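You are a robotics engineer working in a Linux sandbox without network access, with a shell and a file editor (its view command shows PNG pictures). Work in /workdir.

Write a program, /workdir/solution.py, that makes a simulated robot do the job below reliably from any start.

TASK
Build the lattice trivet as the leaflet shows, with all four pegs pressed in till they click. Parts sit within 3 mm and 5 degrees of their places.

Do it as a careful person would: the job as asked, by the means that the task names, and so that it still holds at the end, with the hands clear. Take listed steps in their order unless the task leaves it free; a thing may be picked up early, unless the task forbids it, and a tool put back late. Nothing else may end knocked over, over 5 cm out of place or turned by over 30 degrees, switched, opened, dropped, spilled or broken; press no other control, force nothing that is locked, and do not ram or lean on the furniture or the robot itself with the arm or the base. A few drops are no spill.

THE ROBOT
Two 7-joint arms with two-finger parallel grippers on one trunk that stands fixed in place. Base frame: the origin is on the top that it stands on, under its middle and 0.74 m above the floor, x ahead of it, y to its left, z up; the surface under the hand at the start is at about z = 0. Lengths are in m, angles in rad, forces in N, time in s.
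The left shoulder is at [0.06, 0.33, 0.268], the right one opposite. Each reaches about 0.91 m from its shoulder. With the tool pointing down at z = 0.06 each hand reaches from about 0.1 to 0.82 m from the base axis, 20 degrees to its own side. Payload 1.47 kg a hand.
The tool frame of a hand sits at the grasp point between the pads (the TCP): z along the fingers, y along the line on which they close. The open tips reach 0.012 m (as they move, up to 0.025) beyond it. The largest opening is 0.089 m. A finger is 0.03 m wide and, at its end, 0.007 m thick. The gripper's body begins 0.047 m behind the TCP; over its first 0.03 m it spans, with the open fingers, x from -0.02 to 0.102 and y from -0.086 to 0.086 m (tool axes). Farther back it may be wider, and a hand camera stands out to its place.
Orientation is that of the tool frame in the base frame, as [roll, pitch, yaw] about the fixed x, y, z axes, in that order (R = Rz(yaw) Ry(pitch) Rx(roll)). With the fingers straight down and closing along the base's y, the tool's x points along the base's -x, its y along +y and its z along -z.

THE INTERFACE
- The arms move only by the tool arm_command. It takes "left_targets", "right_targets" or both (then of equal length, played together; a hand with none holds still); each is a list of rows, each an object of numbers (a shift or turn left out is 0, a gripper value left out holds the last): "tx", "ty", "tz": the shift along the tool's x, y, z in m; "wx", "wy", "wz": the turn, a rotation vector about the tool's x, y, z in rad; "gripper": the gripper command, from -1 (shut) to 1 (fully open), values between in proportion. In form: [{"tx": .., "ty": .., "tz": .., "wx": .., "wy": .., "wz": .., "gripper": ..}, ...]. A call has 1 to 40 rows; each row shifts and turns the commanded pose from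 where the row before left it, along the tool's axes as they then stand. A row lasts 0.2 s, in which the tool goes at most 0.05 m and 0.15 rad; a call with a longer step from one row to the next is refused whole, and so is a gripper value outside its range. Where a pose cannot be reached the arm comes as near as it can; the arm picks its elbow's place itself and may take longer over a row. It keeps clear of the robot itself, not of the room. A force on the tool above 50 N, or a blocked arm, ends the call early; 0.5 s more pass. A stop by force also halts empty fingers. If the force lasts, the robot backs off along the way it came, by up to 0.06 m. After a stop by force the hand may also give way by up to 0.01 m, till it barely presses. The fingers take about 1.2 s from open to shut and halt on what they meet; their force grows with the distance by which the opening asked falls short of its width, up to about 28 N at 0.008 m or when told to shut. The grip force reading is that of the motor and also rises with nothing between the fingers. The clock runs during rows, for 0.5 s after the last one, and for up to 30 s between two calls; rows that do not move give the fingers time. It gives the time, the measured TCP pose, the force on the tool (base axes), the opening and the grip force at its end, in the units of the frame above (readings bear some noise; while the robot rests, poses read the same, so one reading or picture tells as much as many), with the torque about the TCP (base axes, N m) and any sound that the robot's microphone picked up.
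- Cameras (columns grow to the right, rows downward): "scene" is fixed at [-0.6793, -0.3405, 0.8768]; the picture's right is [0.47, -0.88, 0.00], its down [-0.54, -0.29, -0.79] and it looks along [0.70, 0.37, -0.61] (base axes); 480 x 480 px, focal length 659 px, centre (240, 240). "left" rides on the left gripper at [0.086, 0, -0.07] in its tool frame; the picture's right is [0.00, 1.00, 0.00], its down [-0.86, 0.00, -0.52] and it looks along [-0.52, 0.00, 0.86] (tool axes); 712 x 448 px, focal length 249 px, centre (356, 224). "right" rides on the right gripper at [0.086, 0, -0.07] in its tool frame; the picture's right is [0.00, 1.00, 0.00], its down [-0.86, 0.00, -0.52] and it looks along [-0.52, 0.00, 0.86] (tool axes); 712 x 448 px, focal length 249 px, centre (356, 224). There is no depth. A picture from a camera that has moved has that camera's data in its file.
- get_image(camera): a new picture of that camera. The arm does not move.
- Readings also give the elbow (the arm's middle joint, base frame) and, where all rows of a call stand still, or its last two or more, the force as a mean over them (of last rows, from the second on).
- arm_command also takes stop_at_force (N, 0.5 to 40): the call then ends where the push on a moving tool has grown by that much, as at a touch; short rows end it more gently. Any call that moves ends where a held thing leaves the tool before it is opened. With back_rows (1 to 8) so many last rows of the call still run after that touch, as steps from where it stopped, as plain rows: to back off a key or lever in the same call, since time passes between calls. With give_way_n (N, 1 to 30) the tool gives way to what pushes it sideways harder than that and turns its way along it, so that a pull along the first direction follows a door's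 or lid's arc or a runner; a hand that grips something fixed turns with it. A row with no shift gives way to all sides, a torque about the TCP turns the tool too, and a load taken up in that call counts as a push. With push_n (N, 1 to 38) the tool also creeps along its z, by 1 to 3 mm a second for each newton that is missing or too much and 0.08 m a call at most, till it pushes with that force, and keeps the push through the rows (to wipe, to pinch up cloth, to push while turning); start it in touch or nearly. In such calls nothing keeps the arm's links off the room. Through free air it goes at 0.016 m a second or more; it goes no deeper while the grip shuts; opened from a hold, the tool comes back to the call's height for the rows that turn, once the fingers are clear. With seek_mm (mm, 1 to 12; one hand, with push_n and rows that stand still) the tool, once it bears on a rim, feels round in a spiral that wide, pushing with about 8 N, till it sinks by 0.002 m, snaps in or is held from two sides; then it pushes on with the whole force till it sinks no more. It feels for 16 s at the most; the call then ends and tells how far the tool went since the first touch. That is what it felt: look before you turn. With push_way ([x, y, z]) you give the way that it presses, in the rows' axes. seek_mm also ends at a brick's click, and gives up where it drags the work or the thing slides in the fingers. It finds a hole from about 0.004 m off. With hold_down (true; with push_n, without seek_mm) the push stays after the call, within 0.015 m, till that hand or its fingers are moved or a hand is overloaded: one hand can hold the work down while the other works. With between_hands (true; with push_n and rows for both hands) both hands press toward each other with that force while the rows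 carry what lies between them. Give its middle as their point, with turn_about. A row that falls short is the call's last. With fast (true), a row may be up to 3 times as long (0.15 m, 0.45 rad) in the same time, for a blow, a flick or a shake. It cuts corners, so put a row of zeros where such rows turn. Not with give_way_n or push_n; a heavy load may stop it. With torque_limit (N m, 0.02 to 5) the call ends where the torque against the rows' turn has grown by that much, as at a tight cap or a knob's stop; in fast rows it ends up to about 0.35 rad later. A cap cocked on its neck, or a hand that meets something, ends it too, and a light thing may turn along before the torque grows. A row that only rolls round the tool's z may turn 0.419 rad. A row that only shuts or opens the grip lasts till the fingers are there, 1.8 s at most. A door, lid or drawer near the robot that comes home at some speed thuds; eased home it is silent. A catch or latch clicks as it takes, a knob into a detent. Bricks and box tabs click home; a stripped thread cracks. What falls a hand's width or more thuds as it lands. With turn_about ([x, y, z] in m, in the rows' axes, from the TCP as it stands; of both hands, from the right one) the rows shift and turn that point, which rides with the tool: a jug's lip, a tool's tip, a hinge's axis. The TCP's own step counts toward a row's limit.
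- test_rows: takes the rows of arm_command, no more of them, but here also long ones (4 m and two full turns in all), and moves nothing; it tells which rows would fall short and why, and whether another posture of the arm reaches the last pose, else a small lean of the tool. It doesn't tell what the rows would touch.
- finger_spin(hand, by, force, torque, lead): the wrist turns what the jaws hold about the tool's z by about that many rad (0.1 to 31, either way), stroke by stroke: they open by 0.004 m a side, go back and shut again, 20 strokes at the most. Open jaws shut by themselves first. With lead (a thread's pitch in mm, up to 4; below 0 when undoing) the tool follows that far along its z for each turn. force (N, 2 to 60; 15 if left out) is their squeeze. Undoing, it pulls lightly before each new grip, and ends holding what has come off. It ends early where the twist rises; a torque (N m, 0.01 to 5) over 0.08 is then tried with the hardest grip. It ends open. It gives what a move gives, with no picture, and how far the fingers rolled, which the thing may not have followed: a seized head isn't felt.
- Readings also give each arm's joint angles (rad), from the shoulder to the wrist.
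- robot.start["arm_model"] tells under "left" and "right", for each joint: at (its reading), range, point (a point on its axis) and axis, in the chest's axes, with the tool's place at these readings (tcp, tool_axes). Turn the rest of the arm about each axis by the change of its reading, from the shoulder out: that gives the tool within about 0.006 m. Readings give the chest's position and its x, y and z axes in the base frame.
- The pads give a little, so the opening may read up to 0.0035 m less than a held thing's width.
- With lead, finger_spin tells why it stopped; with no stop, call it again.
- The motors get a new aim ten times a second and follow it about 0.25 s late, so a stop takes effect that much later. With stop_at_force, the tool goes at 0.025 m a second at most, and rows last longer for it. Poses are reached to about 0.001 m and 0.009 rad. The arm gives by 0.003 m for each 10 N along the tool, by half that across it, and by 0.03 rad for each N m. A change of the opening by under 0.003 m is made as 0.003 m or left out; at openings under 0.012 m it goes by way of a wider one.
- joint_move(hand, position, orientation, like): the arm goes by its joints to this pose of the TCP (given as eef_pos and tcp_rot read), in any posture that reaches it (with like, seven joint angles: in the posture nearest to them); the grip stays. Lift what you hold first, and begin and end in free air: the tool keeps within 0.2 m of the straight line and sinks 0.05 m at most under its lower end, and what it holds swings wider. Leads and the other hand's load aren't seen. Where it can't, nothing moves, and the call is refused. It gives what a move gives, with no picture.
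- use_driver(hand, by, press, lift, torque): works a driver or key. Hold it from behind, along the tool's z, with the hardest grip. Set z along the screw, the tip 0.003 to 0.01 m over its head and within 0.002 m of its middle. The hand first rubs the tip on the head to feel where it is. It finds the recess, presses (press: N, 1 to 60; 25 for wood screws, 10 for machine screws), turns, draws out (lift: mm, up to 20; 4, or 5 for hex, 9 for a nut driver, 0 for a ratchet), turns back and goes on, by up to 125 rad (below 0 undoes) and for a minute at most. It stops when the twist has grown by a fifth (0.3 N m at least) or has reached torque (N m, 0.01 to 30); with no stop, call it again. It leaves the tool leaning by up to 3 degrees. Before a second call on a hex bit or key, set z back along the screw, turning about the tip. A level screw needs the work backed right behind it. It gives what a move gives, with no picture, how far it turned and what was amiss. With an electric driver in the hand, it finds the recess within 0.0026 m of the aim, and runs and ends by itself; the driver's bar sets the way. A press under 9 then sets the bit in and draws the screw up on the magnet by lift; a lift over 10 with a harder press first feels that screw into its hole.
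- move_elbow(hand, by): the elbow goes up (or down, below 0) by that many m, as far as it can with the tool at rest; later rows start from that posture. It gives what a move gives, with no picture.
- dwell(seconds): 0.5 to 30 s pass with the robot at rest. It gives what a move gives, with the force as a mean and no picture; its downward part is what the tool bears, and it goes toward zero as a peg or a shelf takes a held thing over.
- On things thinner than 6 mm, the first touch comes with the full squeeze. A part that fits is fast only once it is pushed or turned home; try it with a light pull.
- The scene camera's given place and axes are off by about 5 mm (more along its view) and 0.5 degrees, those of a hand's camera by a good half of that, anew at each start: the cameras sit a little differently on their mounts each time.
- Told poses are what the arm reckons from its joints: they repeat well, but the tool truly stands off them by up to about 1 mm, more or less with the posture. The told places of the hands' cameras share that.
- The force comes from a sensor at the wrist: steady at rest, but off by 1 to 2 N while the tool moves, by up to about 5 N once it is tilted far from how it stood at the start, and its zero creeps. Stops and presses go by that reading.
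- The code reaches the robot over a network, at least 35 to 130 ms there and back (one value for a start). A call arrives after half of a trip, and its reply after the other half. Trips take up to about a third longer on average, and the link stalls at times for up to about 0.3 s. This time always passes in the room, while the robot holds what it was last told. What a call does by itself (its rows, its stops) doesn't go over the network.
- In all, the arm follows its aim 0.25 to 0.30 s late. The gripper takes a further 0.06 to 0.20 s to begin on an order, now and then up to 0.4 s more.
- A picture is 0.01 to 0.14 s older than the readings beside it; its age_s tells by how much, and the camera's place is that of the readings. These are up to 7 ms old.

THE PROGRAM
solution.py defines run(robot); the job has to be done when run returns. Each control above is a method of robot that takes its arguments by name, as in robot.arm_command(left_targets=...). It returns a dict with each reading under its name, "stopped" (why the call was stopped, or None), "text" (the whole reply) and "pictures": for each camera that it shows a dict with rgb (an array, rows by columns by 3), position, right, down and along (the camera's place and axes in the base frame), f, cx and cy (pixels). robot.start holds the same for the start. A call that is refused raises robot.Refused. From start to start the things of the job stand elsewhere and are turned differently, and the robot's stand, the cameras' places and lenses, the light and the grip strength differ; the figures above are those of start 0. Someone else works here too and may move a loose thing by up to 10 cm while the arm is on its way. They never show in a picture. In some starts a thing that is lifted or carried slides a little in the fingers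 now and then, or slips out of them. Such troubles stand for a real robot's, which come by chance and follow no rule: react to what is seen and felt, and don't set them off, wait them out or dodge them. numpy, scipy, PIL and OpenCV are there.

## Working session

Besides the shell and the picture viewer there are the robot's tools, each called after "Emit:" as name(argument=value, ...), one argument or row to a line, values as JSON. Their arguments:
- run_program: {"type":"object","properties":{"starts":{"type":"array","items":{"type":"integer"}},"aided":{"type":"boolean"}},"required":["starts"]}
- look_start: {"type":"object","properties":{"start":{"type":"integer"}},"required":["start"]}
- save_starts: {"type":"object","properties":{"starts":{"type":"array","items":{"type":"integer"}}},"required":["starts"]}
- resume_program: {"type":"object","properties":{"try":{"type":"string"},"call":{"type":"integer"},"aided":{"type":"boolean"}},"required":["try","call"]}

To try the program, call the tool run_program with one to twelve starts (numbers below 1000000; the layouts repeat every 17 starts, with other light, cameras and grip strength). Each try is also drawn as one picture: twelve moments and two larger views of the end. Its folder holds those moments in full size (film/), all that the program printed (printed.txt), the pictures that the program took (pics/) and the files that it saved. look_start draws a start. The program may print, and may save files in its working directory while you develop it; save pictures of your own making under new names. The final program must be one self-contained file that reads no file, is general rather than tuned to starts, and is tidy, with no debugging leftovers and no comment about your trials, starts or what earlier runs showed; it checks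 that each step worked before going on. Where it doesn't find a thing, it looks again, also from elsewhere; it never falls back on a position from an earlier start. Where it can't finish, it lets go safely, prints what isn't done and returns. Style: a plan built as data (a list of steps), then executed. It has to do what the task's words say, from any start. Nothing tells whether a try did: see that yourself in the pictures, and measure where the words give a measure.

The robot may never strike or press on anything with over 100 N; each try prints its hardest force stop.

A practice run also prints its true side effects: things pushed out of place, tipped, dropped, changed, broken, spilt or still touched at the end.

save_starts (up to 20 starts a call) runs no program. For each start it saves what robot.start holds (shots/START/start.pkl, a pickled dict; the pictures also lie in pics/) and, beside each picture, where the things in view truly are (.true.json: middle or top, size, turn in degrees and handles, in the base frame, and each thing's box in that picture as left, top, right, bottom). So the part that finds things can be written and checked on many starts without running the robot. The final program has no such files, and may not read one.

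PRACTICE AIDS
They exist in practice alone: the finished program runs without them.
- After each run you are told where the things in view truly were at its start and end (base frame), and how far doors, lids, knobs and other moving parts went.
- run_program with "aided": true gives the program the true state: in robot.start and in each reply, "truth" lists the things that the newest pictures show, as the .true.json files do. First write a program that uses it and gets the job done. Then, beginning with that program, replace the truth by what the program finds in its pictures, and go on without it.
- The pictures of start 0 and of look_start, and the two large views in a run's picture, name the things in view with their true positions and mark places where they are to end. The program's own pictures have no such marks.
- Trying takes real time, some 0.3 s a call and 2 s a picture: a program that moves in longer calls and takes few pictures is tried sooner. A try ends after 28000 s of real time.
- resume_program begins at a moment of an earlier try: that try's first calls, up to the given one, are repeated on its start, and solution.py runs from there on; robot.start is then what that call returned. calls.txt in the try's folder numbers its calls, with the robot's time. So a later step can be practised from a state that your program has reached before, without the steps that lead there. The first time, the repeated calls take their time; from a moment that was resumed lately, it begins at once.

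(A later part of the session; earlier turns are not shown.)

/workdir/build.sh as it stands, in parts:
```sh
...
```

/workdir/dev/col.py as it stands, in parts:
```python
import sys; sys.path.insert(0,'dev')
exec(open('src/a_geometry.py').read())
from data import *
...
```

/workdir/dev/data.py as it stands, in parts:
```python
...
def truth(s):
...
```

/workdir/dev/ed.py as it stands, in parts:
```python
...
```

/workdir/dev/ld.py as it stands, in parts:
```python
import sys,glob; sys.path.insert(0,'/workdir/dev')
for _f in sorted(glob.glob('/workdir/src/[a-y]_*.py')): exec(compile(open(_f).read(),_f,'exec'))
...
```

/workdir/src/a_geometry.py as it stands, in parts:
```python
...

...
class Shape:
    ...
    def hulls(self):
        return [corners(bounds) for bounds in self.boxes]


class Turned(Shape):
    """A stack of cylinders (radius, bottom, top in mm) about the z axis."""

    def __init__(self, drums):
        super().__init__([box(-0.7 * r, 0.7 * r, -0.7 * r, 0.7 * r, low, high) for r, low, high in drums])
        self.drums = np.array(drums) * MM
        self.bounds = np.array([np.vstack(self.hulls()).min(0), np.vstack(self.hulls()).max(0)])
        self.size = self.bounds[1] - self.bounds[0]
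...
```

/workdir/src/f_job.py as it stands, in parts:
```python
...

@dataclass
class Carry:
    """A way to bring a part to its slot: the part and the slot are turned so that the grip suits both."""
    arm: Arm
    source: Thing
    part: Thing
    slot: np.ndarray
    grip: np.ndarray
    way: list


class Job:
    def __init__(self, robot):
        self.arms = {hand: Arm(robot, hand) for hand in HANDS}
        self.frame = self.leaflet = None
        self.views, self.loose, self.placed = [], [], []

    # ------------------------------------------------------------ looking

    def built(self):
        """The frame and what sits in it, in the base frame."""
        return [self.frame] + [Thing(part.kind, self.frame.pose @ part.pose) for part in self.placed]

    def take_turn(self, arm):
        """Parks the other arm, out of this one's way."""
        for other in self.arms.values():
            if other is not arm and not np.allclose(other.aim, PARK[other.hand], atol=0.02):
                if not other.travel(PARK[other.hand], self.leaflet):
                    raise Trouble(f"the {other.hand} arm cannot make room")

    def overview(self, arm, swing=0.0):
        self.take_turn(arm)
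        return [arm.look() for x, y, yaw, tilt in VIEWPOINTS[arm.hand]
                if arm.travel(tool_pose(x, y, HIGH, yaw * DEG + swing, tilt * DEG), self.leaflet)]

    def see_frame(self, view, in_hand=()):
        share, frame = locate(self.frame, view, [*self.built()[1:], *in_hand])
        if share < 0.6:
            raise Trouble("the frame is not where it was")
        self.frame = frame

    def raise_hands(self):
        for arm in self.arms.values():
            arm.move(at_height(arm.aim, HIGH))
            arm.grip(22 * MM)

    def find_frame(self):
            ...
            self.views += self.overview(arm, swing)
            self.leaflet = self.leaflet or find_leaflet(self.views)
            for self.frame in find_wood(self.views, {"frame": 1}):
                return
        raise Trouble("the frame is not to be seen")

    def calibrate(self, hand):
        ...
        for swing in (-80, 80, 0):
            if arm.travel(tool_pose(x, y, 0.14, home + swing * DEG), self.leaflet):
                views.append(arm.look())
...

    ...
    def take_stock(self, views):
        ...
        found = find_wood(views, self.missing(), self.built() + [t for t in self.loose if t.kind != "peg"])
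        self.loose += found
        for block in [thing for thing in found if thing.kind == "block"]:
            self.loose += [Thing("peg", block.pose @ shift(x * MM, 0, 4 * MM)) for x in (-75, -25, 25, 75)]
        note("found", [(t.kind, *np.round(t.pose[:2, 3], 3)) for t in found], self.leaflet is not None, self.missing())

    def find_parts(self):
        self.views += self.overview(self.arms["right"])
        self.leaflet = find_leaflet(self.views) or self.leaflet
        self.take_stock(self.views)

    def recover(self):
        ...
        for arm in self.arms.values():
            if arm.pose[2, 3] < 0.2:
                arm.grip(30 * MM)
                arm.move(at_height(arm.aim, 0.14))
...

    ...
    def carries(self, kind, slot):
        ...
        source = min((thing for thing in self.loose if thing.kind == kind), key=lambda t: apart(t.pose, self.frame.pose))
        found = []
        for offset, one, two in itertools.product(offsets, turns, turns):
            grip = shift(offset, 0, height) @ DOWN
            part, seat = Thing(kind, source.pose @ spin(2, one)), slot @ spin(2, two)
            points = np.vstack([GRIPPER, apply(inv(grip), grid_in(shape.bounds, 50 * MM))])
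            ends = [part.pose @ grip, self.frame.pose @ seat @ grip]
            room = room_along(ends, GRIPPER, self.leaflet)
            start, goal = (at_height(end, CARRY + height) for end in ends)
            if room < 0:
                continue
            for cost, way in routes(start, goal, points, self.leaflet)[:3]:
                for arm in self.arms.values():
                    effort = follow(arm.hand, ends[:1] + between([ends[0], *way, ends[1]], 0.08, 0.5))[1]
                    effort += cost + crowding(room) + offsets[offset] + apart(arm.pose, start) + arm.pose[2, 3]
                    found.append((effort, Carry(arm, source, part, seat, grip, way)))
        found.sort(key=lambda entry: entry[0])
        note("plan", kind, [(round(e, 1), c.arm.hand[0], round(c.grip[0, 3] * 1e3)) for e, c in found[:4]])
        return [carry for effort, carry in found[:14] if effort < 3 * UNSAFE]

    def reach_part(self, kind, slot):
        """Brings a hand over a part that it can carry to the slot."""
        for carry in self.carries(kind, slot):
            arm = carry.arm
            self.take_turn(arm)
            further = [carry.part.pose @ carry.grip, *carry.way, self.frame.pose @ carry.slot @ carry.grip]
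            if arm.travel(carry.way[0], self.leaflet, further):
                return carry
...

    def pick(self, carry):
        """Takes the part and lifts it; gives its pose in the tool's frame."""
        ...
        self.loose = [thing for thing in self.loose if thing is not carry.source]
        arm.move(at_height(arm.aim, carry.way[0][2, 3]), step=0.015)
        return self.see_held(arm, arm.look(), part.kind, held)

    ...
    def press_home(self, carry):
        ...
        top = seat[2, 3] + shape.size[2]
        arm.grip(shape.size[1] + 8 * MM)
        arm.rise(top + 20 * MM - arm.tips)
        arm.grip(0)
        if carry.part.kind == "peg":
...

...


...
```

```bash
cd /workdir && python - <<'EOF'
import sys; sys.path.insert(0,'/workdir/dev')
from ed import *
span('f_job.py','@dataclass\nclass Carry','    def see_frame','''@dataclass
class Carry:
    """A way to bring a part to its slot: the part and the slot are turned so that the grip suits both."""
    arm: Arm
    source: Thing
    part: Thing
    slot: np.ndarray
    grip: np.ndarray


class Job:
    def __init__(self, robot):
        self.arms = {hand: Arm(robot, hand) for hand in HANDS}
        self.room = Room()
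        self.frame = self.working = None
        self.views, self.loose, self.placed = [], [], []
        for arm in self.arms.values():
            self.room.open_up(arm.pose)

    # ------------------------------------------------------------ getting about

    def other(self, arm):
        return self.arms[HANDS[arm.hand == "left"]]

    def travel(self, arm, pose, hover=0.0):
        """Takes the hand to that height above a pose, in a posture fit to work there; False where there is no way."""
        other = self.other(arm).balls()
        cost, posture = self.room.stance(arm.hand, pose, hover, other)
        track = self.room.route(arm.hand, arm.joints, posture, arm.riding, other) if cost < 2 * UNSAFE else None
        if track is None:
            note("no way", arm.hand, cost, pose[:3, 3])
            return False
        stops = [*chain(arm.hand, np.array(track))[0][:-1], shift(z=hover) @ pose]
        if not all(arm.jump(stop, joints) for stop, joints in zip(stops, track)):
            return False
        arm.settle()
        arm.aim = arm.pose
        return True

    def park(self, arm):
        """Takes the hand up and as far to its own side as the room is known to allow."""
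        side, spots = np.sign(BASES[arm.hand][1]), []
        for bearing, yaw in itertools.product(np.arange(-15, 91, 15) * DEG * side, (110 * DEG, -110 * DEG)):
            spot = tool_pose(*BASES[arm.hand] + 0.27 * turn(2, bearing)[:2, 0], HIGH, bearing + yaw)
            spots.append((self.room.stance(arm.hand, spot)[0] - bearing * side, spot))
        if not any(self.travel(arm, spot) for _, spot in sorted(spots, key=lambda spot: spot[0])[:4]):
            raise Trouble(f"the {arm.hand} arm cannot make room")

    def take_turn(self, arm):
        if arm is not self.working:
            self.park(self.other(arm))
            self.working = arm

    # ------------------------------------------------------------ looking

    def built(self):
        """The frame and what sits in it, in the base frame."""
        return [self.frame] + [Thing(part.kind, self.frame.pose @ part.pose) for part in self.placed]

    def overview(self, arm, swing=0.0):
        self.take_turn(arm)
        return [arm.look() for x, y, yaw, tilt in VIEWPOINTS[arm.hand]
                if self.travel(arm, tool_pose(x, y, HIGH, yaw * DEG + swing, tilt * DEG))]

''')
sub('f_job.py','''            arm.move(at_height(arm.aim, HIGH))
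''','','self.leaflet = self.leaflet or find_leaflet(self.views)','self.room.leaflet = self.room.leaflet or find_leaflet(self.views)',
'arm.travel(tool_pose(x, y, 0.14, home + swing * DEG), self.leaflet)','self.travel(arm, tool_pose(x, y, 0.14, home + swing * DEG))',
'self.leaflet is not None','self.room.leaflet is not None','self.leaflet = find_leaflet(self.views) or self.leaflet','self.room.leaflet = find_leaflet(self.views) or self.room.leaflet',
'''        self.loose += found
''','''        self.loose += found
        for thing in found:
            self.room.open_up(thing.pose)
''','''            for self.frame in find_wood(self.views, {"frame": 1}):
                return
''','''            for self.frame in find_wood(self.views, {"frame": 1}):
                return self.room.open_up(self.frame.pose, 0.2)
''','''        arm.move(at_height(arm.aim, carry.way[0][2, 3]), step=0.015)
''','''        arm.move(shift(z=CARRY) @ arm.aim, step=0.015)
        arm.riding = np.vstack([GRIPPER, shape.balls(held)])
''','''        carry.arm.move(*carry.way[1:])
''','''        if not self.travel(carry.arm, self.frame.pose @ carry.slot @ carry.grip, CARRY - carry.slot[2, 3]):
            raise Trouble("there is no way to the frame")
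''','''        arm.grip(shape.size[1] + 8 * MM)
''','''        arm.grip(shape.size[1] + 8 * MM)
        arm.riding = GRIPPER
''','''            if arm.pose[2, 3] < 0.2:
''','''            arm.riding = GRIPPER
            if arm.pose[2, 3] < 0.2:
''')
span('f_job.py','        found = []\n        for offset, one','    def pick','''        found = []
        for arm, offset in itertools.product(self.arms.values(), offsets):
            grip = shift(offset, 0, height) @ DOWN
            takes, puts = ([(*self.room.stance(arm.hand, pose @ spin(2, angle) @ grip, CARRY), angle) for angle in turns]
                           for pose in (source.pose, self.frame.pose @ slot))
            for (take, start, one), (put, end, two) in itertools.product(takes, puts):
                if max(take, put) < 2 * UNSAFE:
                    effort = take + put + offsets[offset] + 0.5 * (arm is not self.working)
                    effort += 0.1 * np.abs(end - start).max() + 0.1 * np.abs(start - arm.joints).max()
                    part = Thing(kind, source.pose @ spin(2, one))
                    found.append((effort, Carry(arm, source, part, slot @ spin(2, two), grip)))
        found.sort(key=lambda entry: entry[0])
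        note("plan", kind, [(round(e, 1), c.arm.hand[0], round(c.grip[0, 3] * 1e3)) for e, c in found[:4]])
        return [carry for _, carry in found[:10]]

    def reach_part(self, kind, slot):
        """Brings a hand over a part that it can carry to the slot."""
        for carry in self.carries(kind, slot):
            self.take_turn(carry.arm)
            tool = carry.part.pose @ carry.grip
            if self.travel(carry.arm, tool, CARRY) and carry.arm.can(tool):
                return carry
            note("cannot", carry.arm.hand)
        raise Trouble("no hand can carry the part")

''')
sub('a_geometry.py','''        return [corners(bounds) for bounds in self.boxes]
''','''        return [corners(bounds) for bounds in self.boxes]

    def balls(self, pose):
        """A row of balls (x, y, z, radius) that stands for the shape at a pose."""
        radius, along = self.size[1:].min() / 2, self.size.argmax()
        ends = np.tile(self.bounds.mean(0), (2, 1))
        ends[:, 2] = radius
        ends[:, along] = self.bounds[:, along] + (radius, -radius)
        return np.c_[apply(pose, np.linspace(*ends, 6)), [radius] * 6]
''')
EOF
sh build.sh; cat > dev/p2.py <<'EOF'
from ld import *
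class FA:
    def __init__(s,h): s.hand=h; s.joints=np.zeros(7); s.riding=GRIPPER
def things(s):
    out=[]
    for n,c,y in truth(s):
        if n=='leaflet':
            R=turn(2,y+np.pi/2*0)@turn(0,LEAN); out.append(Thing(n,pose_of(np.r_[c[:2],0]-np.r_[(R@[0,0.15,0])[:2],0],R)))
        elif n in SHAPES: out.append(Thing(n,flat(c[0],c[1],0.004*(n=='peg'),y)))
    return out
import pickle
for s in map(int,sys.argv[1:]):
    st=pickle.load(open(f'/workdir/shots/{s}/start.pkl','rb')); T=things(s)
    j=Job.__new__(Job); j.room=Room(); j.arms={h:FA(h) for h in HANDS}; j.working=None
    for h in HANDS: j.room.open_up(pose_of(st[h+'_eef_pos']))
    for t in T:
        if t.kind=='leaflet': j.room.leaflet=t
        else: j.room.open_up(t.pose)
    j.frame=[t for t in T if t.kind=='frame'][0]; j.loose=[t for t in T if t.kind in('dark','pale','keeper','peg')]
    out=[]; t0=time.time()
    def note(*a): out.append(a[2][0] if a[2] else None)
    for name,act,args in PLAN[5:]:
        if not any(t.kind==args[0] for t in j.loose): continue
        c=j.carries(*args)
        if c: j.loose=[t for t in j.loose if t is not c[0].source]; j.working=c[0].arm
    print(s,round(time.time()-t0,1),' '.join('None' if o is None else f'{o[0]}{o[1]}{o[2]:+d}' for o in out))
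EOF
cd dev && python p2.py $(seq 0 16)
```

```text
plan dark [(np.float64(1.2), 'r', -32), (np.float64(1.5), 'r', -32), (np.float64(1.7), 'r', -62), (np.float64(2.0), 'l', -32)]
plan dark [(np.float64(0.3), 'r', 0), (np.float64(0.3), 'r', 0), (np.float64(0.3), 'r', 0), (np.float64(0.6), 'r', 0)]
plan dark [(np.float64(0.8), 'l', 0), (np.float64(0.8), 'l', 0), (np.float64(0.9), 'l', 0), (np.float64(1.2), 'l', 0)]
plan dark [(np.float64(0.3), 'l', 0), (np.float64(0.6), 'l', 0), (np.float64(0.6), 'l', 0), (np.float64(0.7), 'l', -32)]
plan pale [(np.float64(0.4), 'l', 0), (np.float64(0.5), 'l', 0), (np.float64(0.7), 'l', -32), (np.float64(0.8), 'r', 0)]
plan pale [(np.float64(1.1), 'l', -32), (np.float64(1.6), 'r', -32), (np.float64(1.8), 'r', -62), (np.float64(1.8), 'r', -32)]
plan pale [(np.float64(0.6), 'l', 0), (np.float64(0.8), 'l', -32), (np.float64(0.9), 'l', 0), (np.float64(0.9), 'l', -32)]
plan pale [(np.float64(0.7), 'l', -32), (np.float64(1.0), 'l', 0), (np.float64(1.0), 'l', 0), (np.float64(1.1), 'l', 0)]
plan keeper [(np.float64(3.0), 'l', -62), (np.float64(3.1), 'l', -62), (np.float64(3.1), 'l', 0), (np.float64(3.1), 'l', 0)]
plan keeper [(np.float64(0.7), 'l', 0), (np.float64(1.0), 'l', 0), (np.float64(1.1), 'l', 0), (np.float64(1.2), 'l', 0)]
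plan peg [(np.float64(0.8), 'r', 0), (np.float64(0.8), 'r', 0), (np.float64(0.8), 'r', 0), (np.float64(0.8), 'r', 0)]
plan peg [(np.float64(0.2), 'r', 0), (np.float64(0.3), 'r', 0), (np.float64(0.3), 'r', 0), (np.float64(0.3), 'r', 0)]
plan peg [(np.float64(0.3), 'r', 0), (np.float64(0.3), 'r', 0), (np.float64(0.3), 'r', 0), (np.float64(0.3), 'r', 0)]
plan peg [(np.float64(0.2), 'r', 0), (np.float64(0.2), 'r', 0), (np.float64(0.2), 'r', 0), (np.float64(0.3), 'r', 0)]
0 1.8 
plan dark [(np.float64(0.8), 'r', 0), (np.float64(0.8), 'r', 0), (np.float64(0.8), 'r', 0), (np.float64(1.2), 'r', 0)]
plan dark [(np.float64(0.3), 'r', 0), (np.float64(0.3), 'r', 0), (np.float64(0.3), 'r', 0), (np.float64(0.6), 'r', 0)]
plan dark [(np.float64(1.5), 'l', -32), (np.float64(1.6), 'l', -32), (np.float64(1.6), 'l', 0), (np.float64(1.6), 'l', 0)]
plan dark [(np.float64(0.3), 'l', 0), (np.float64(0.3), 'l', 0), (np.float64(0.4), 'l', 0), (np.float64(0.7), 'l', 0)]
plan pale [(np.float64(0.6), 'l', 0), (np.float64(0.8), 'l', -32), (np.float64(0.8), 'l', 0), (np.float64(0.8), 'l', 0)]
plan pale [(np.float64(3.1), 'r', -32), (np.float64(3.2), 'l', -62), (np.float64(3.3), 'r', -32), (np.float64(3.5), 'r', -62)]
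plan pale [(np.float64(0.3), 'r', 0), (np.float64(0.4), 'r', 0), (np.float64(0.6), 'r', 0), (np.float64(0.6), 'r', 0)]
plan pale [(np.float64(1.2), 'r', 0), (np.float64(1.4), 'r', 0), (np.float64(1.7), 'l', -62), (np.float64(1.8), 'r', 0)]
plan keeper [(np.float64(3.5), 'r', 0), (np.float64(3.7), 'r', 0), (np.float64(4.3), 'r', 62), (np.float64(4.4), 'l', 0)]
plan keeper [(np.float64(0.8), 'l', 0), (np.float64(0.8), 'l', 0), (np.float64(1.0), 'l', 0), (np.float64(1.1), 'l', 0)]
plan peg [(np.float64(0.8), 'r', 0), (np.float64(0.8), 'r', 0), (np.float64(0.8), 'r', 0), (np.float64(0.8), 'r', 0)]
plan peg [(np.float64(3.8), 'r', 0), (np.float64(3.8), 'r', 0), (np.float64(3.9), 'r', 0), (np.float64(4.0), 'r', 0)]
plan peg [(np.float64(0.2), 'r', 0), (np.float64(0.2), 'r', 0), (np.float64(0.2), 'r', 0), (np.float64(0.2), 'r', 0)]
plan peg [(np.float64(0.2), 'r', 0), (np.float64(0.2), 'r', 0), (np.float64(0.2), 'r', 0), (np.float64(0.2), 'r', 0)]
1 1.9 
plan dark [(np.float64(0.8), 'r', 0), (np.float64(0.9), 'r', 0), (np.float64(0.9), 'r', 0), (np.float64(1.2), 'r', -32)]
plan dark [(np.float64(0.3), 'r', 0), (np.float64(0.4), 'r', 0), (np.float64(0.4), 'r', 0), (np.float64(0.7), 'r', -32)]
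plan dark [(np.float64(0.3), 'r', 0), (np.float64(0.3), 'r', 0), (np.float64(0.5), 'r', 0), (np.float64(0.7), 'r', -32)]
plan dark [(np.float64(0.9), 'l', 0), (np.float64(0.9), 'l', 0), (np.float64(1.1), 'l', 0), (np.float64(1.2), 'l', 0)]
plan pale [(np.float64(0.8), 'l', -32), (np.float64(0.9), 'l', 0), (np.float64(0.9), 'r', 0), (np.float64(1.1), 'l', 0)]
plan pale [(np.float64(0.7), 'l', -32), (np.float64(1.4), 'l', -62), (np.float64(1.4), 'r', 0), (np.float64(1.5), 'r', -32)]
plan pale [(np.float64(0.7), 'l', 0), (np.float64(0.7), 'l', -32), (np.float64(1.0), 'l', 0), (np.float64(1.2), 'l', -62)]
plan pale [(np.float64(0.5), 'l', 0), (np.float64(0.7), 'l', 0), (np.float64(1.5), 'l', -32), (np.float64(1.6), 'l', 32)]
plan keeper [(np.float64(3.8), 'r', 0), (np.float64(3.9), 'r', 0), (np.float64(4.3), 'r', 32), (np.float64(4.4), 'r', -32)]
plan keeper [(np.float64(0.8), 'l', 0), (np.float64(0.8), 'l', 0), (np.float64(1.0), 'l', 0), (np.float64(1.1), 'l', 0)]
plan peg [(np.float64(0.8), 'r', 0), (np.float64(0.8), 'r', 0), (np.float64(0.8), 'r', 0), (np.float64(0.8), 'r', 0)]
plan peg [(np.float64(0.3), 'r', 0), (np.float64(0.3), 'r', 0), (np.float64(0.3), 'r', 0), (np.float64(0.3), 'r', 0)]
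plan peg [(np.float64(0.4), 'r', 0), (np.float64(0.4), 'r', 0), (np.float64(0.4), 'r', 0), (np.float64(0.4), 'r', 0)]
plan peg [(np.float64(0.7), 'l', 0), (np.float64(0.8), 'l', 0), (np.float64(0.8), 'r', 0), (np.float64(0.8), 'l', 0)]
2 1.7 
plan dark [(np.float64(0.7), 'r', 0), (np.float64(0.8), 'r', 0), (np.float64(0.9), 'r', 0), (np.float64(1.1), 'r', 0)]
plan dark [(np.float64(0.3), 'r', 0), (np.float64(0.3), 'r', 0), (np.float64(0.3), 'r', 0), (np.float64(0.6), 'r', 0)]
plan dark [(np.float64(0.7), 'r', -32), (np.float64(0.8), 'l', 0), (np.float64(0.8), 'l', 0), (np.float64(1.0), 'l', 0)]
plan dark [(np.float64(0.9), 'l', 0), (np.float64(0.9), 'l', 0), (np.float64(1.3), 'l', 0), (np.float64(1.3), 'l', -32)]
plan pale [(np.float64(0.3), 'l', 0), (np.float64(0.5), 'l', 0), (np.float64(0.7), 'l', 0), (np.float64(0.7), 'l', -32)]
plan pale [(np.float64(0.4), 'l', 0), (np.float64(0.6), 'l', 0), (np.float64(0.7), 'l', -32), (np.float64(1.2), 'r', 0)]
plan pale [(np.float64(0.4), 'l', 0), (np.float64(0.7), 'l', -32), (np.float64(0.8), 'l', 0), (np.float64(1.3), 'l', -62)]
plan pale [(np.float64(0.5), 'l', 0), (np.float64(0.7), 'l', -32), (np.float64(1.2), 'l', -62), (np.float64(1.3), 'l', 0)]
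plan keeper [(np.float64(3.7), 'l', 0), (np.float64(3.7), 'l', 0), (np.float64(4.0), 'l', 0), (np.float64(4.2), 'r', 0)]
plan keeper [(np.float64(0.3), 'l', 0), (np.float64(0.4), 'l', 0), (np.float64(0.4), 'l', 0), (np.float64(0.7), 'l', 0)]
plan peg [(np.float64(0.8), 'r', 0), (np.float64(0.8), 'r', 0), (np.float64(0.8), 'r', 0), (np.float64(0.8), 'r', 0)]
plan peg [(np.float64(0.3), 'r', 0), (np.float64(0.3), 'r', 0), (np.float64(0.3), 'r', 0), (np.float64(0.3), 'r', 0)]
plan peg [(np.float64(0.2), 'r', 0), (np.float64(0.2), 'r', 0), (np.float64(0.2), 'r', 0), (np.float64(0.2), 'r', 0)]
plan peg [(np.float64(0.3), 'r', 0), (np.float64(0.3), 'r', 0), (np.float64(0.3), 'r', 0), (np.float64(0.3), 'r', 0)]
3 1.6 
plan dark [(np.float64(0.8), 'r', 0), (np.float64(0.9), 'r', 0), (np.float64(0.9), 'r', 0), (np.float64(1.2), 'r', -32)]
plan dark [(np.float64(0.3), 'r', 0), (np.float64(0.4), 'r', 0), (np.float64(0.5), 'r', 0), (np.float64(0.7), 'r', -32)]
plan dark [(np.float64(0.8), 'r', -32), (np.float64(0.9), 'l', 0), (np.float64(0.9), 'l', 0), (np.float64(1.0), 'l', 0)]
plan dark [(np.float64(0.8), 'l', 0), (np.float64(0.8), 'l', 0), (np.float64(1.0), 'l', 0), (np.float64(1.1), 'l', 0)]
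plan pale [(np.float64(0.3), 'l', 0), (np.float64(0.7), 'l', -32), (np.float64(0.8), 'l', 0), (np.float64(1.0), 'r', 0)]
plan pale [(np.float64(0.3), 'l', 0), (np.float64(0.6), 'l', 0), (np.float64(0.7), 'l', -32), (np.float64(1.1), 'l', 0)]
plan pale [(np.float64(0.4), 'l', 0), (np.float64(0.7), 'l', 0), (np.float64(0.8), 'l', -32), (np.float64(1.2), 'l', -62)]
plan pale [(np.float64(0.3), 'l', 0), (np.float64(0.6), 'l', 0), (np.float64(0.7), 'l', -32), (np.float64(0.9), 'l', -32)]
plan keeper [(np.float64(2.5), 'l', -62), (np.float64(2.6), 'l', -32), (np.float64(3.5), 'l', 62), (np.float64(4.6), 'l', -62)]
plan keeper [(np.float64(0.3), 'l', 0), (np.float64(0.4), 'l', 0), (np.float64(0.5), 'l', 0), (np.float64(0.5), 'l', 0)]
plan peg [(np.float64(0.8), 'r', 0), (np.float64(0.8), 'r', 0), (np.float64(0.8), 'r', 0), (np.float64(0.8), 'r', 0)]
plan peg [(np.float64(0.4), 'r', 0), (np.float64(0.4), 'r', 0), (np.float64(0.4), 'r', 0), (np.float64(0.4), 'r', 0)]
plan peg [(np.float64(0.2), 'r', 0), (np.float64(0.2), 'r', 0), (np.float64(0.2), 'r', 0), (np.float64(0.2), 'r', 0)]
plan peg [(np.float64(0.2), 'r', 0), (np.float64(0.2), 'r', 0), (np.float64(0.2), 'r', 0), (np.float64(0.3), 'r', 0)]
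4 1.6 
plan dark [(np.float64(0.8), 'r', 0), (np.float64(0.8), 'r', 0), (np.float64(0.8), 'r', 0), (np.float64(1.2), 'r', 0)]
plan dark [(np.float64(1.1), 'l', 0), (np.float64(1.2), 'l', 0), (np.float64(1.3), 'r', -62), (np.float64(1.3), 'l', 0)]
plan dark [(np.float64(0.3), 'l', 0), (np.float64(0.3), 'l', 0), (np.float64(0.5), 'l', 0), (np.float64(0.6), 'l', 0)]
plan dark [(np.float64(0.4), 'l', 0), (np.float64(0.5), 'l', 0), (np.float64(0.5), 'l', 0), (np.float64(0.8), 'l', -32)]
plan pale [(np.float64(0.3), 'l', 0), (np.float64(0.5), 'l', 0), (np.float64(0.7), 'l', 0), (np.float64(0.8), 'l', -32)]
plan pale [(np.float64(0.3), 'l', 0), (np.float64(0.6), 'l', 0), (np.float64(0.7), 'l', -32), (np.float64(0.9), 'l', 0)]
plan pale [(np.float64(0.3), 'l', 0), (np.float64(0.5), 'l', 0), (np.float64(0.7), 'l', -32), (np.float64(0.9), 'l', 0)]
plan pale [(np.float64(0.7), 'l', -32), (np.float64(0.8), 'l', 0), (np.float64(1.3), 'l', -62), (np.float64(1.3), 'l', 0)]
plan keeper [(np.float64(3.1), 'l', 0), (np.float64(3.1), 'l', 0), (np.float64(3.4), 'l', 0), (np.float64(3.4), 'l', 0)]
plan keeper [(np.float64(0.3), 'l', 0), (np.float64(0.3), 'l', 0), (np.float64(0.5), 'l', 0), (np.float64(0.6), 'l', 0)]
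plan peg [(np.float64(0.8), 'r', 0), (np.float64(0.8), 'r', 0), (np.float64(0.8), 'r', 0), (np.float64(0.8), 'r', 0)]
plan peg [(np.float64(0.3), 'r', 0), (np.float64(0.3), 'r', 0), (np.float64(0.3), 'r', 0), (np.float64(0.3), 'r', 0)]
plan peg [(np.float64(0.2), 'r', 0), (np.float64(0.2), 'r', 0), (np.float64(0.2), 'r', 0), (np.float64(0.3), 'r', 0)]
plan peg [(np.float64(0.3), 'r', 0), (np.float64(0.3), 'r', 0), (np.float64(0.3), 'r', 0), (np.float64(0.3), 'r', 0)]
5 1.5 
plan dark [(np.float64(0.8), 'r', 0), (np.float64(0.8), 'r', 0), (np.float64(0.8), 'r', 0), (np.float64(1.2), 'r', 0)]
plan dark [(np.float64(0.3), 'r', 0), (np.float64(0.3), 'r', 0), (np.float64(0.3), 'r', 0), (np.float64(0.6), 'r', 0)]
plan dark [(np.float64(0.3), 'r', 0), (np.float64(0.3), 'r', 0), (np.float64(0.4), 'r', 0), (np.float64(0.6), 'r', 0)]
plan dark [(np.float64(0.8), 'l', 0), (np.float64(1.0), 'l', 0), (np.float64(1.1), 'l', 0), (np.float64(1.2), 'l', 0)]
plan pale [(np.float64(0.7), 'l', -32), (np.float64(0.8), 'l', 0), (np.float64(1.0), 'l', 0), (np.float64(1.0), 'l', 0)]
plan pale [(np.float64(1.6), 'l', -32), (np.float64(1.8), 'r', -62), (np.float64(2.1), 'r', -32), (np.float64(2.4), 'r', -32)]
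plan pale [(np.float64(0.7), 'l', -32), (np.float64(0.8), 'l', 0), (np.float64(0.9), 'l', 0), (np.float64(1.2), 'l', -62)]
plan pale [(np.float64(0.7), 'l', -32), (np.float64(0.8), 'l', 0), (np.float64(1.4), 'l', 0), (np.float64(1.7), 'l', -32)]
plan keeper [(np.float64(3.1), 'l', 0), (np.float64(3.1), 'l', 0), (np.float64(3.4), 'l', 0), (np.float64(3.5), 'l', -32)]
plan keeper [(np.float64(1.1), 'l', -32), (np.float64(1.4), 'l', -32), (np.float64(1.9), 'l', 0), (np.float64(2.2), 'l', 0)]
plan peg [(np.float64(0.8), 'r', 0), (np.float64(0.8), 'r', 0), (np.float64(0.8), 'r', 0), (np.float64(0.8), 'r', 0)]
plan peg [(np.float64(0.3), 'r', 0), (np.float64(0.4), 'r', 0), (np.float64(0.4), 'r', 0), (np.float64(0.4), 'r', 0)]
plan peg [(np.float64(0.2), 'r', 0), (np.float64(0.2), 'r', 0), (np.float64(0.2), 'r', 0), (np.float64(0.2), 'r', 0)]
plan peg [(np.float64(0.3), 'r', 0), (np.float64(0.4), 'r', 0), (np.float64(0.4), 'r', 0), (np.float64(0.4), 'r', 0)]
6 1.5 
plan dark [(np.float64(0.8), 'r', 0), (np.float64(0.8), 'r', 0), (np.float64(0.8), 'r', 0), (np.float64(1.1), 'r', 0)]
plan dark [(np.float64(0.3), 'r', 0), (np.float64(0.3), 'r', 0), (np.float64(0.3), 'r', 0), (np.float64(0.6), 'r', 0)]
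plan dark [(np.float64(0.9), 'l', 0), (np.float64(1.1), 'l', 0), (np.float64(1.2), 'l', 0), (np.float64(1.2), 'l', 0)]
plan dark [(np.float64(0.3), 'l', 0), (np.float64(0.4), 'l', 0), (np.float64(0.4), 'l', 0), (np.float64(0.7), 'l', 0)]
plan pale [(np.float64(0.8), 'l', -32), (np.float64(0.9), 'l', -32), (np.float64(1.0), 'l', 0), (np.float64(1.1), 'l', 0)]
plan pale [(np.float64(0.3), 'l', 0), (np.float64(0.5), 'l', 0), (np.float64(0.5), 'l', 0), (np.float64(0.7), 'l', -32)]
plan pale [(np.float64(0.7), 'l', 0), (np.float64(1.0), 'l', 0), (np.float64(1.1), 'r', 0), (np.float64(1.2), 'l', -62)]
plan pale [(np.float64(0.3), 'l', 0), (np.float64(0.8), 'l', -32), (np.float64(0.9), 'l', 0), (np.float64(1.2), 'l', -62)]
plan keeper [(np.float64(1.7), 'l', -32), (np.float64(1.7), 'l', -62), (np.float64(1.9), 'l', -32), (np.float64(2.1), 'l', -62)]
plan keeper [(np.float64(0.5), 'l', 0), (np.float64(0.5), 'l', 0), (np.float64(0.7), 'l', 0), (np.float64(0.7), 'l', 0)]
plan peg [(np.float64(0.3), 'l', 0), (np.float64(0.3), 'l', 0), (np.float64(0.3), 'l', 0), (np.float64(0.3), 'l', 0)]
plan peg [(np.float64(0.8), 'r', 0), (np.float64(0.8), 'r', 0), (np.float64(0.8), 'r', 0), (np.float64(0.8), 'r', 0)]
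plan peg [(np.float64(0.3), 'r', 0), (np.float64(0.3), 'r', 0), (np.float64(0.3), 'r', 0), (np.float64(0.3), 'r', 0)]
plan peg [(np.float64(0.3), 'r', 0), (np.float64(0.3), 'r', 0), (np.float64(0.3), 'r', 0), (np.float64(0.4), 'r', 0)]
7 1.5 
plan dark [(np.float64(0.8), 'r', 0), (np.float64(0.8), 'r', 0), (np.float64(0.9), 'r', 0), (np.float64(1.2), 'r', 0)]
plan dark [(np.float64(0.3), 'r', 0), (np.float64(0.4), 'r', 0), (np.float64(0.4), 'r', 0), (np.float64(0.7), 'r', -32)]
plan dark [(np.float64(0.8), 'l', 0), (np.float64(0.8), 'l', 0), (np.float64(1.0), 'l', 0), (np.float64(1.2), 'l', 0)]
plan dark [(np.float64(0.3), 'l', 0), (np.float64(0.4), 'l', 0), (np.float64(0.5), 'l', 0), (np.float64(0.6), 'l', 0)]
plan pale [(np.float64(0.3), 'l', 0), (np.float64(0.7), 'l', -32), (np.float64(0.9), 'r', 0), (np.float64(0.9), 'l', 0)]
plan pale [(np.float64(0.7), 'l', -32), (np.float64(0.7), 'l', 0), (np.float64(1.0), 'l', 0), (np.float64(1.2), 'l', -62)]
plan pale [(np.float64(0.6), 'l', 0), (np.float64(0.9), 'l', 0), (np.float64(1.2), 'l', -62), (np.float64(1.3), 'l', -32)]
plan pale [(np.float64(0.3), 'l', 0), (np.float64(0.5), 'l', 0), (np.float64(0.6), 'l', 0), (np.float64(0.8), 'l', 0)]
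plan keeper [(np.float64(2.8), 'l', -62), (np.float64(3.6), 'l', -32), (np.float64(3.7), 'l', 62), (np.float64(4.6), 'l', -62)]
plan keeper [(np.float64(0.4), 'l', 0), (np.float64(0.4), 'l', 0), (np.float64(0.4), 'l', 0), (np.float64(0.7), 'l', -32)]
plan peg [(np.float64(0.8), 'r', 0), (np.float64(0.8), 'r', 0), (np.float64(0.8), 'r', 0), (np.float64(0.8), 'r', 0)]
plan peg [(np.float64(0.3), 'r', 0), (np.float64(0.4), 'r', 0), (np.float64(0.4), 'r', 0), (np.float64(0.4), 'r', 0)]
plan peg [(np.float64(0.3), 'r', 0), (np.float64(0.4), 'r', 0), (np.float64(0.4), 'r', 0), (np.float64(0.4), 'r', 0)]
plan peg [(np.float64(0.3), 'r', 0), (np.float64(0.3), 'r', 0), (np.float64(0.3), 'r', 0), (np.float64(0.3), 'r', 0)]
8 1.5 
plan dark [(np.float64(0.8), 'r', 0), (np.float64(0.8), 'r', 0), (np.float64(0.8), 'r', 0), (np.float64(1.1), 'r', 0)]
plan dark [(np.float64(0.3), 'r', 0), (np.float64(0.3), 'r', 0), (np.float64(0.3), 'r', 0), (np.float64(0.6), 'r', 0)]
plan dark [(np.float64(0.3), 'r', 0), (np.float64(0.3), 'r', 0), (np.float64(0.4), 'r', 0), (np.float64(0.7), 'r', -32)]
plan dark [(np.float64(0.9), 'l', 0), (np.float64(1.0), 'l', 0), (np.float64(1.2), 'l', 0), (np.float64(1.3), 'l', -32)]
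plan pale [(np.float64(0.5), 'l', 0), (np.float64(0.8), 'l', -32), (np.float64(0.9), 'r', 0), (np.float64(1.1), 'l', 0)]
plan pale [(np.float64(0.7), 'l', -32), (np.float64(1.1), 'l', 0), (np.float64(1.2), 'l', -62), (np.float64(1.3), 'r', -32)]
plan pale [(np.float64(0.3), 'l', 0), (np.float64(0.7), 'l', 0), (np.float64(0.7), 'l', -32), (np.float64(1.2), 'l', -62)]
plan pale [(np.float64(0.4), 'l', 0), (np.float64(0.7), 'l', -32), (np.float64(0.8), 'l', 0), (np.float64(1.4), 'l', -32)]
plan keeper [(np.float64(3.1), 'r', 0), (np.float64(3.4), 'r', 0), (np.float64(4.3), 'l', -62), (np.float64(4.5), 'r', -32)]
plan keeper [(np.float64(0.8), 'l', 0), (np.float64(0.9), 'l', 0), (np.float64(0.9), 'l', 0), (np.float64(1.2), 'l', -32)]
plan peg [(np.float64(0.8), 'r', 0), (np.float64(0.8), 'r', 0), (np.float64(0.8), 'r', 0), (np.float64(0.8), 'r', 0)]
plan peg [(np.float64(0.3), 'r', 0), (np.float64(0.3), 'r', 0), (np.float64(0.3), 'r', 0), (np.float64(0.3), 'r', 0)]
plan peg [(np.float64(0.3), 'r', 0), (np.float64(0.4), 'r', 0), (np.float64(0.4), 'r', 0), (np.float64(0.5), 'r', 0)]
plan peg [(np.float64(0.3), 'r', 0), (np.float64(0.3), 'r', 0), (np.float64(0.3), 'r', 0), (np.float64(0.3), 'r', 0)]
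9 1.5 
plan dark [(np.float64(0.8), 'r', 0), (np.float64(0.8), 'r', 0), (np.float64(0.9), 'r', 0), (np.float64(1.2), 'r', -32)]
plan dark [(np.float64(0.3), 'r', 0), (np.float64(0.3), 'r', 0), (np.float64(0.5), 'r', 0), (np.float64(0.7), 'r', -32)]
plan dark [(np.float64(0.3), 'r', 0), (np.float64(0.3), 'r', 0), (np.float64(0.6), 'r', 0), (np.float64(0.7), 'r', -32)]
plan dark [(np.float64(0.8), 'l', 0), (np.float64(0.9), 'l', 0), (np.float64(0.9), 'l', 0), (np.float64(1.2), 'l', 0)]
plan pale [(np.float64(0.3), 'l', 0), (np.float64(0.5), 'l', 0), (np.float64(0.7), 'l', -32), (np.float64(0.9), 'r', 0)]
plan pale [(np.float64(0.8), 'l', -32), (np.float64(1.2), 'l', 0), (np.float64(1.2), 'l', -62), (np.float64(1.3), 'r', -32)]
plan pale [(np.float64(0.6), 'l', 0), (np.float64(0.7), 'l', -32), (np.float64(1.0), 'l', -32), (np.float64(1.1), 'l', 0)]
plan pale [(np.float64(0.3), 'l', 0), (np.float64(0.5), 'l', 0), (np.float64(0.6), 'l', 0), (np.float64(0.7), 'l', -32)]
plan keeper [(np.float64(1.7), 'l', -32), (np.float64(1.7), 'l', -62), (np.float64(2.0), 'l', -32), (np.float64(2.0), 'l', -62)]
plan keeper [(np.float64(1.0), 'l', -32), (np.float64(1.3), 'l', -32), (np.float64(1.3), 'l', 0), (np.float64(1.3), 'l', 0)]
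plan peg [(np.float64(0.8), 'r', 0), (np.float64(0.8), 'r', 0), (np.float64(0.8), 'r', 0), (np.float64(0.8), 'r', 0)]
plan peg [(np.float64(0.3), 'r', 0), (np.float64(0.3), 'r', 0), (np.float64(0.3), 'r', 0), (np.float64(0.3), 'r', 0)]
plan peg [(np.float64(0.2), 'r', 0), (np.float64(0.2), 'r', 0), (np.float64(0.2), 'r', 0), (np.float64(0.2), 'r', 0)]
plan peg [(np.float64(0.3), 'r', 0), (np.float64(0.3), 'r', 0), (np.float64(0.3), 'r', 0), (np.float64(0.3), 'r', 0)]
10 1.5 
plan dark [(np.float64(0.8), 'r', 0), (np.float64(0.8), 'r', 0), (np.float64(0.8), 'r', 0), (np.float64(1.1), 'r', 0)]
plan dark [(np.float64(1.3), 'l', -32), (np.float64(1.4), 'l', 0), (np.float64(1.4), 'l', -32), (np.float64(1.5), 'l', 0)]
plan dark [(np.float64(0.4), 'l', 0), (np.float64(0.4), 'l', 0), (np.float64(0.6), 'l', 0), (np.float64(0.7), 'l', -32)]
plan dark [(np.float64(0.3), 'l', 0), (np.float64(0.4), 'l', 0), (np.float64(0.7), 'l', -32), (np.float64(0.8), 'l', -32)]
plan pale [(np.float64(0.4), 'l', 0), (np.float64(0.5), 'l', 0), (np.float64(0.5), 'l', 0), (np.float64(0.8), 'r', 0)]
plan pale [(np.float64(0.4), 'l', 0), (np.float64(0.5), 'l', 0), (np.float64(0.6), 'l', 0), (np.float64(0.7), 'l', -32)]
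plan pale [(np.float64(0.5), 'l', 0), (np.float64(0.7), 'l', -32), (np.float64(0.9), 'l', 0), (np.float64(1.0), 'r', 0)]
plan pale [(np.float64(0.7), 'l', -32), (np.float64(1.2), 'l', -62), (np.float64(1.3), 'l', 0), (np.float64(1.6), 'r', 0)]
plan keeper [(np.float64(3.2), 'l', 0), (np.float64(3.3), 'l', 0), (np.float64(3.3), 'l', 0), (np.float64(3.5), 'l', -62)]
plan keeper [(np.float64(0.3), 'l', 0), (np.float64(0.4), 'l', 0), (np.float64(0.4), 'l', 0), (np.float64(0.7), 'l', -32)]
plan peg [(np.float64(0.8), 'r', 0), (np.float64(0.8), 'r', 0), (np.float64(0.8), 'r', 0), (np.float64(0.8), 'r', 0)]
plan peg [(np.float64(0.3), 'r', 0), (np.float64(0.3), 'r', 0), (np.float64(0.3), 'r', 0), (np.float64(0.3), 'r', 0)]
plan peg [(np.float64(0.2), 'r', 0), (np.float64(0.2), 'r', 0), (np.float64(0.2), 'r', 0), (np.float64(0.2), 'r', 0)]
plan peg [(np.float64(0.3), 'r', 0), (np.float64(0.3), 'r', 0), (np.float64(0.3), 'r', 0), (np.float64(0.3), 'r', 0)]
11 1.5 
plan dark [(np.float64(1.2), 'r', -32), (np.float64(1.7), 'r', 0), (np.float64(1.7), 'r', -62), (np.float64(2.0), 'r', 0)]
plan dark [(np.float64(6.8), 'l', -32), (np.float64(7.3), 'l', 0), (np.float64(7.3), 'l', 0), (np.float64(7.4), 'l', 0)]
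plan dark [(np.float64(4.5), 'l', -62), (np.float64(5.2), 'l', -32), (np.float64(5.6), 'l', 62), (np.float64(6.1), 'l', -62)]
plan dark [(np.float64(3.3), 'l', -62), (np.float64(3.8), 'l', -32), (np.float64(4.4), 'l', 62), (np.float64(4.6), 'l', 0)]
plan pale [(np.float64(1.2), 'r', -32), (np.float64(1.5), 'r', 0), (np.float64(1.7), 'r', -62), (np.float64(2.3), 'r', 0)]
plan pale [(np.float64(0.3), 'r', 0), (np.float64(0.7), 'r', -32), (np.float64(0.9), 'r', 0), (np.float64(1.2), 'r', -62)]
plan pale [(np.float64(0.3), 'r', 0), (np.float64(0.6), 'r', 0), (np.float64(0.9), 'r', -32), (np.float64(1.2), 'r', -62)]
plan pale [(np.float64(0.4), 'r', 0), (np.float64(0.6), 'r', 0), (np.float64(0.8), 'r', -32), (np.float64(1.0), 'r', -32)]
plan keeper [(np.float64(4.4), 'r', 0), (np.float64(4.4), 'r', 0), (np.float64(4.5), 'r', -32), (np.float64(4.6), 'l', -32)]
plan keeper [(np.float64(2.1), 'l', -62), (np.float64(2.4), 'l', -32), (np.float64(2.5), 'l', 0), (np.float64(2.5), 'l', 0)]
plan peg []
plan peg [(np.float64(0.7), 'r', 0), (np.float64(0.7), 'r', 0), (np.float64(0.7), 'r', 0), (np.float64(0.7), 'r', 0)]
plan peg [(np.float64(0.2), 'r', 0), (np.float64(0.2), 'r', 0), (np.float64(0.2), 'r', 0), (np.float64(0.3), 'r', 0)]
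plan peg [(np.float64(0.2), 'r', 0), (np.float64(0.2), 'r', 0), (np.float64(0.2), 'r', 0), (np.float64(0.3), 'r', 0)]
12 1.5 
plan dark [(np.float64(0.8), 'r', 0), (np.float64(0.8), 'r', 0), (np.float64(0.9), 'r', 0), (np.float64(1.2), 'r', -32)]
plan dark [(np.float64(2.2), 'l', 0), (np.float64(2.2), 'l', 0), (np.float64(2.4), 'l', 0), (np.float64(2.4), 'l', 0)]
plan dark [(np.float64(0.9), 'l', 0), (np.float64(1.0), 'l', 0), (np.float64(1.1), 'l', -32), (np.float64(1.2), 'l', 0)]
plan dark [(np.float64(0.3), 'l', 0), (np.float64(0.3), 'l', 0), (np.float64(0.5), 'l', 0), (np.float64(0.6), 'l', 0)]
plan pale [(np.float64(0.7), 'l', -32), (np.float64(1.2), 'r', 0), (np.float64(1.2), 'r', 0), (np.float64(1.2), 'r', -32)]
plan pale [(np.float64(0.8), 'l', -32), (np.float64(1.3), 'l', -62), (np.float64(1.3), 'r', -32), (np.float64(1.6), 'l', 0)]
plan pale [(np.float64(1.5), 'l', -62), (np.float64(2.0), 'r', -62), (np.float64(3.4), 'r', -62), (np.float64(4.2), 'l', -62)]
plan pale [(np.float64(0.7), 'l', -32), (np.float64(1.2), 'l', 0), (np.float64(1.2), 'l', -62), (np.float64(1.5), 'l', 0)]
plan keeper [(np.float64(3.8), 'l', 0), (np.float64(3.8), 'l', 0), (np.float64(3.9), 'l', 0), (np.float64(3.9), 'l', 0)]
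plan keeper [(np.float64(0.3), 'l', 0), (np.float64(0.6), 'l', 0), (np.float64(0.7), 'l', -32), (np.float64(0.7), 'l', 0)]
plan peg [(np.float64(0.8), 'r', 0), (np.float64(0.8), 'r', 0), (np.float64(0.8), 'r', 0), (np.float64(0.8), 'r', 0)]
plan peg [(np.float64(0.3), 'r', 0), (np.float64(0.3), 'r', 0), (np.float64(0.3), 'r', 0), (np.float64(0.3), 'r', 0)]
plan peg [(np.float64(0.2), 'r', 0), (np.float64(0.2), 'r', 0), (np.float64(0.2), 'r', 0), (np.float64(0.2), 'r', 0)]
plan peg [(np.float64(0.2), 'r', 0), (np.float64(0.2), 'r', 0), (np.float64(0.2), 'r', 0), (np.float64(0.3), 'r', 0)]
13 1.5 
plan dark [(np.float64(0.7), 'r', 0), (np.float64(0.8), 'r', 0), (np.float64(0.8), 'r', 0), (np.float64(1.1), 'r', 0)]
plan dark [(np.float64(0.7), 'r', -32), (np.float64(1.0), 'r', -32), (np.float64(1.2), 'l', 0), (np.float64(1.2), 'r', -62)]
plan dark [(np.float64(0.8), 'l', 0), (np.float64(0.9), 'l', 0), (np.float64(0.9), 'l', 0), (np.float64(1.2), 'l', 0)]
plan dark [(np.float64(0.4), 'l', 0), (np.float64(0.5), 'l', 0), (np.float64(0.7), 'l', -32), (np.float64(0.7), 'l', -32)]
plan pale [(np.float64(0.4), 'l', 0), (np.float64(0.5), 'l', 0), (np.float64(0.7), 'l', 0), (np.float64(0.8), 'r', 0)]
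plan pale [(np.float64(0.4), 'l', 0), (np.float64(0.5), 'l', 0), (np.float64(0.7), 'l', 0), (np.float64(0.7), 'l', -32)]
plan pale [(np.float64(6.3), 'r', -62), (np.float64(6.5), 'r', -62), (np.float64(7.0), 'l', -62), (np.float64(10.4), 'r', -62)]
plan pale [(np.float64(1.2), 'l', -32), (np.float64(1.6), 'l', 0), (np.float64(1.7), 'l', -62), (np.float64(1.7), 'l', 0)]
plan keeper [(np.float64(1.7), 'l', -62), (np.float64(1.7), 'l', -62), (np.float64(2.1), 'l', -32), (np.float64(2.1), 'l', -32)]
plan keeper [(np.float64(0.8), 'l', 0), (np.float64(1.1), 'l', 0), (np.float64(1.7), 'l', -32), (np.float64(2.0), 'l', -32)]
plan peg [(np.float64(0.3), 'l', 0), (np.float64(0.3), 'l', 0), (np.float64(0.3), 'l', 0), (np.float64(0.3), 'l', 0)]
plan peg [(np.float64(0.8), 'r', 0), (np.float64(0.9), 'r', 0), (np.float64(1.0), 'r', 0), (np.float64(1.0), 'r', 0)]
plan peg [(np.float64(0.2), 'r', 0), (np.float64(0.2), 'r', 0), (np.float64(0.2), 'r', 0), (np.float64(0.2), 'r', 0)]
plan peg [(np.float64(0.2), 'r', 0), (np.float64(0.2), 'r', 0), (np.float64(0.2), 'r', 0), (np.float64(0.2), 'r', 0)]
14 1.4 
plan dark [(np.float64(0.8), 'r', 0), (np.float64(0.8), 'r', 0), (np.float64(0.9), 'r', 0), (np.float64(1.2), 'r', -32)]
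plan dark [(np.float64(0.3), 'r', 0), (np.float64(0.3), 'r', 0), (np.float64(0.5), 'r', 0), (np.float64(0.7), 'r', -32)]
plan dark [(np.float64(0.9), 'l', 0), (np.float64(0.9), 'l', 0), (np.float64(1.0), 'l', 0), (np.float64(1.2), 'l', 0)]
plan dark [(np.float64(0.3), 'l', 0), (np.float64(0.3), 'l', 0), (np.float64(0.5), 'l', 0), (np.float64(0.6), 'l', 0)]
plan pale [(np.float64(0.3), 'l', 0), (np.float64(0.8), 'l', -32), (np.float64(0.9), 'r', 0), (np.float64(1.1), 'r', 0)]
plan pale [(np.float64(0.8), 'l', -32), (np.float64(0.9), 'l', 0), (np.float64(1.2), 'l', -32), (np.float64(1.2), 'l', -62)]
plan pale [(np.float64(0.3), 'l', 0), (np.float64(0.7), 'l', -32), (np.float64(0.8), 'l', 0), (np.float64(1.0), 'l', -32)]
plan pale [(np.float64(0.6), 'l', 0), (np.float64(0.8), 'l', -32), (np.float64(1.1), 'l', -32), (np.float64(1.2), 'l', 0)]
plan keeper [(np.float64(2.1), 'l', 0), (np.float64(2.2), 'l', 0), (np.float64(2.2), 'l', 0), (np.float64(2.4), 'l', -32)]
plan keeper [(np.float64(0.3), 'l', 0), (np.float64(0.4), 'l', 0), (np.float64(0.4), 'l', 0), (np.float64(0.7), 'l', -32)]
plan peg [(np.float64(0.8), 'r', 0), (np.float64(0.8), 'r', 0), (np.float64(0.8), 'r', 0), (np.float64(0.8), 'r', 0)]
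plan peg [(np.float64(0.3), 'r', 0), (np.float64(0.3), 'r', 0), (np.float64(0.4), 'r', 0), (np.float64(0.4), 'r', 0)]
plan peg [(np.float64(0.4), 'r', 0), (np.float64(0.4), 'r', 0), (np.float64(0.4), 'r', 0), (np.float64(0.4), 'r', 0)]
plan peg [(np.float64(0.4), 'r', 0), (np.float64(0.4), 'r', 0), (np.float64(0.4), 'r', 0), (np.float64(0.4), 'r', 0)]
15 1.5 
plan dark [(np.float64(0.8), 'r', 0), (np.float64(0.8), 'r', 0), (np.float64(0.9), 'r', 0), (np.float64(1.1), 'r', 0)]
plan dark [(np.float64(0.3), 'r', 0), (np.float64(0.3), 'r', 0), (np.float64(0.3), 'r', 0), (np.float64(0.6), 'r', 0)]
plan dark [(np.float64(0.8), 'l', 0), (np.float64(0.8), 'l', 0), (np.float64(0.9), 'l', 0), (np.float64(1.2), 'l', 0)]
plan dark [(np.float64(0.4), 'l', 0), (np.float64(0.4), 'l', 0), (np.float64(0.4), 'l', 0), (np.float64(0.8), 'l', -32)]
plan pale [(np.float64(0.5), 'l', 0), (np.float64(0.6), 'l', 0), (np.float64(0.7), 'l', 0), (np.float64(0.8), 'r', 0)]
plan pale [(np.float64(0.3), 'l', 0), (np.float64(0.5), 'l', 0), (np.float64(0.7), 'l', -32), (np.float64(0.9), 'r', 0)]
plan pale [(np.float64(0.7), 'l', -32), (np.float64(1.2), 'l', -62), (np.float64(1.3), 'r', -32), (np.float64(1.4), 'l', 0)]
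plan pale [(np.float64(0.7), 'l', -32), (np.float64(0.7), 'l', 0), (np.float64(1.0), 'l', 0), (np.float64(1.2), 'l', -62)]
plan keeper [(np.float64(2.7), 'l', -62), (np.float64(3.0), 'l', -62), (np.float64(3.6), 'l', 0), (np.float64(3.6), 'l', 0)]
plan keeper [(np.float64(0.3), 'l', 0), (np.float64(0.3), 'l', 0), (np.float64(0.4), 'l', 0), (np.float64(0.6), 'l', 0)]
plan peg [(np.float64(0.8), 'r', 0), (np.float64(0.8), 'r', 0), (np.float64(0.8), 'r', 0), (np.float64(0.8), 'r', 0)]
plan peg [(np.float64(0.3), 'r', 0), (np.float64(0.3), 'r', 0), (np.float64(0.3), 'r', 0), (np.float64(0.3), 'r', 0)]
plan peg [(np.float64(0.3), 'r', 0), (np.float64(0.3), 'r', 0), (np.float64(0.3), 'r', 0), (np.float64(0.3), 'r', 0)]
plan peg [(np.float64(0.3), 'r', 0), (np.float64(0.4), 'r', 0), (np.float64(0.4), 'r', 0), (np.float64(0.4), 'r', 0)]
16 1.4 
```

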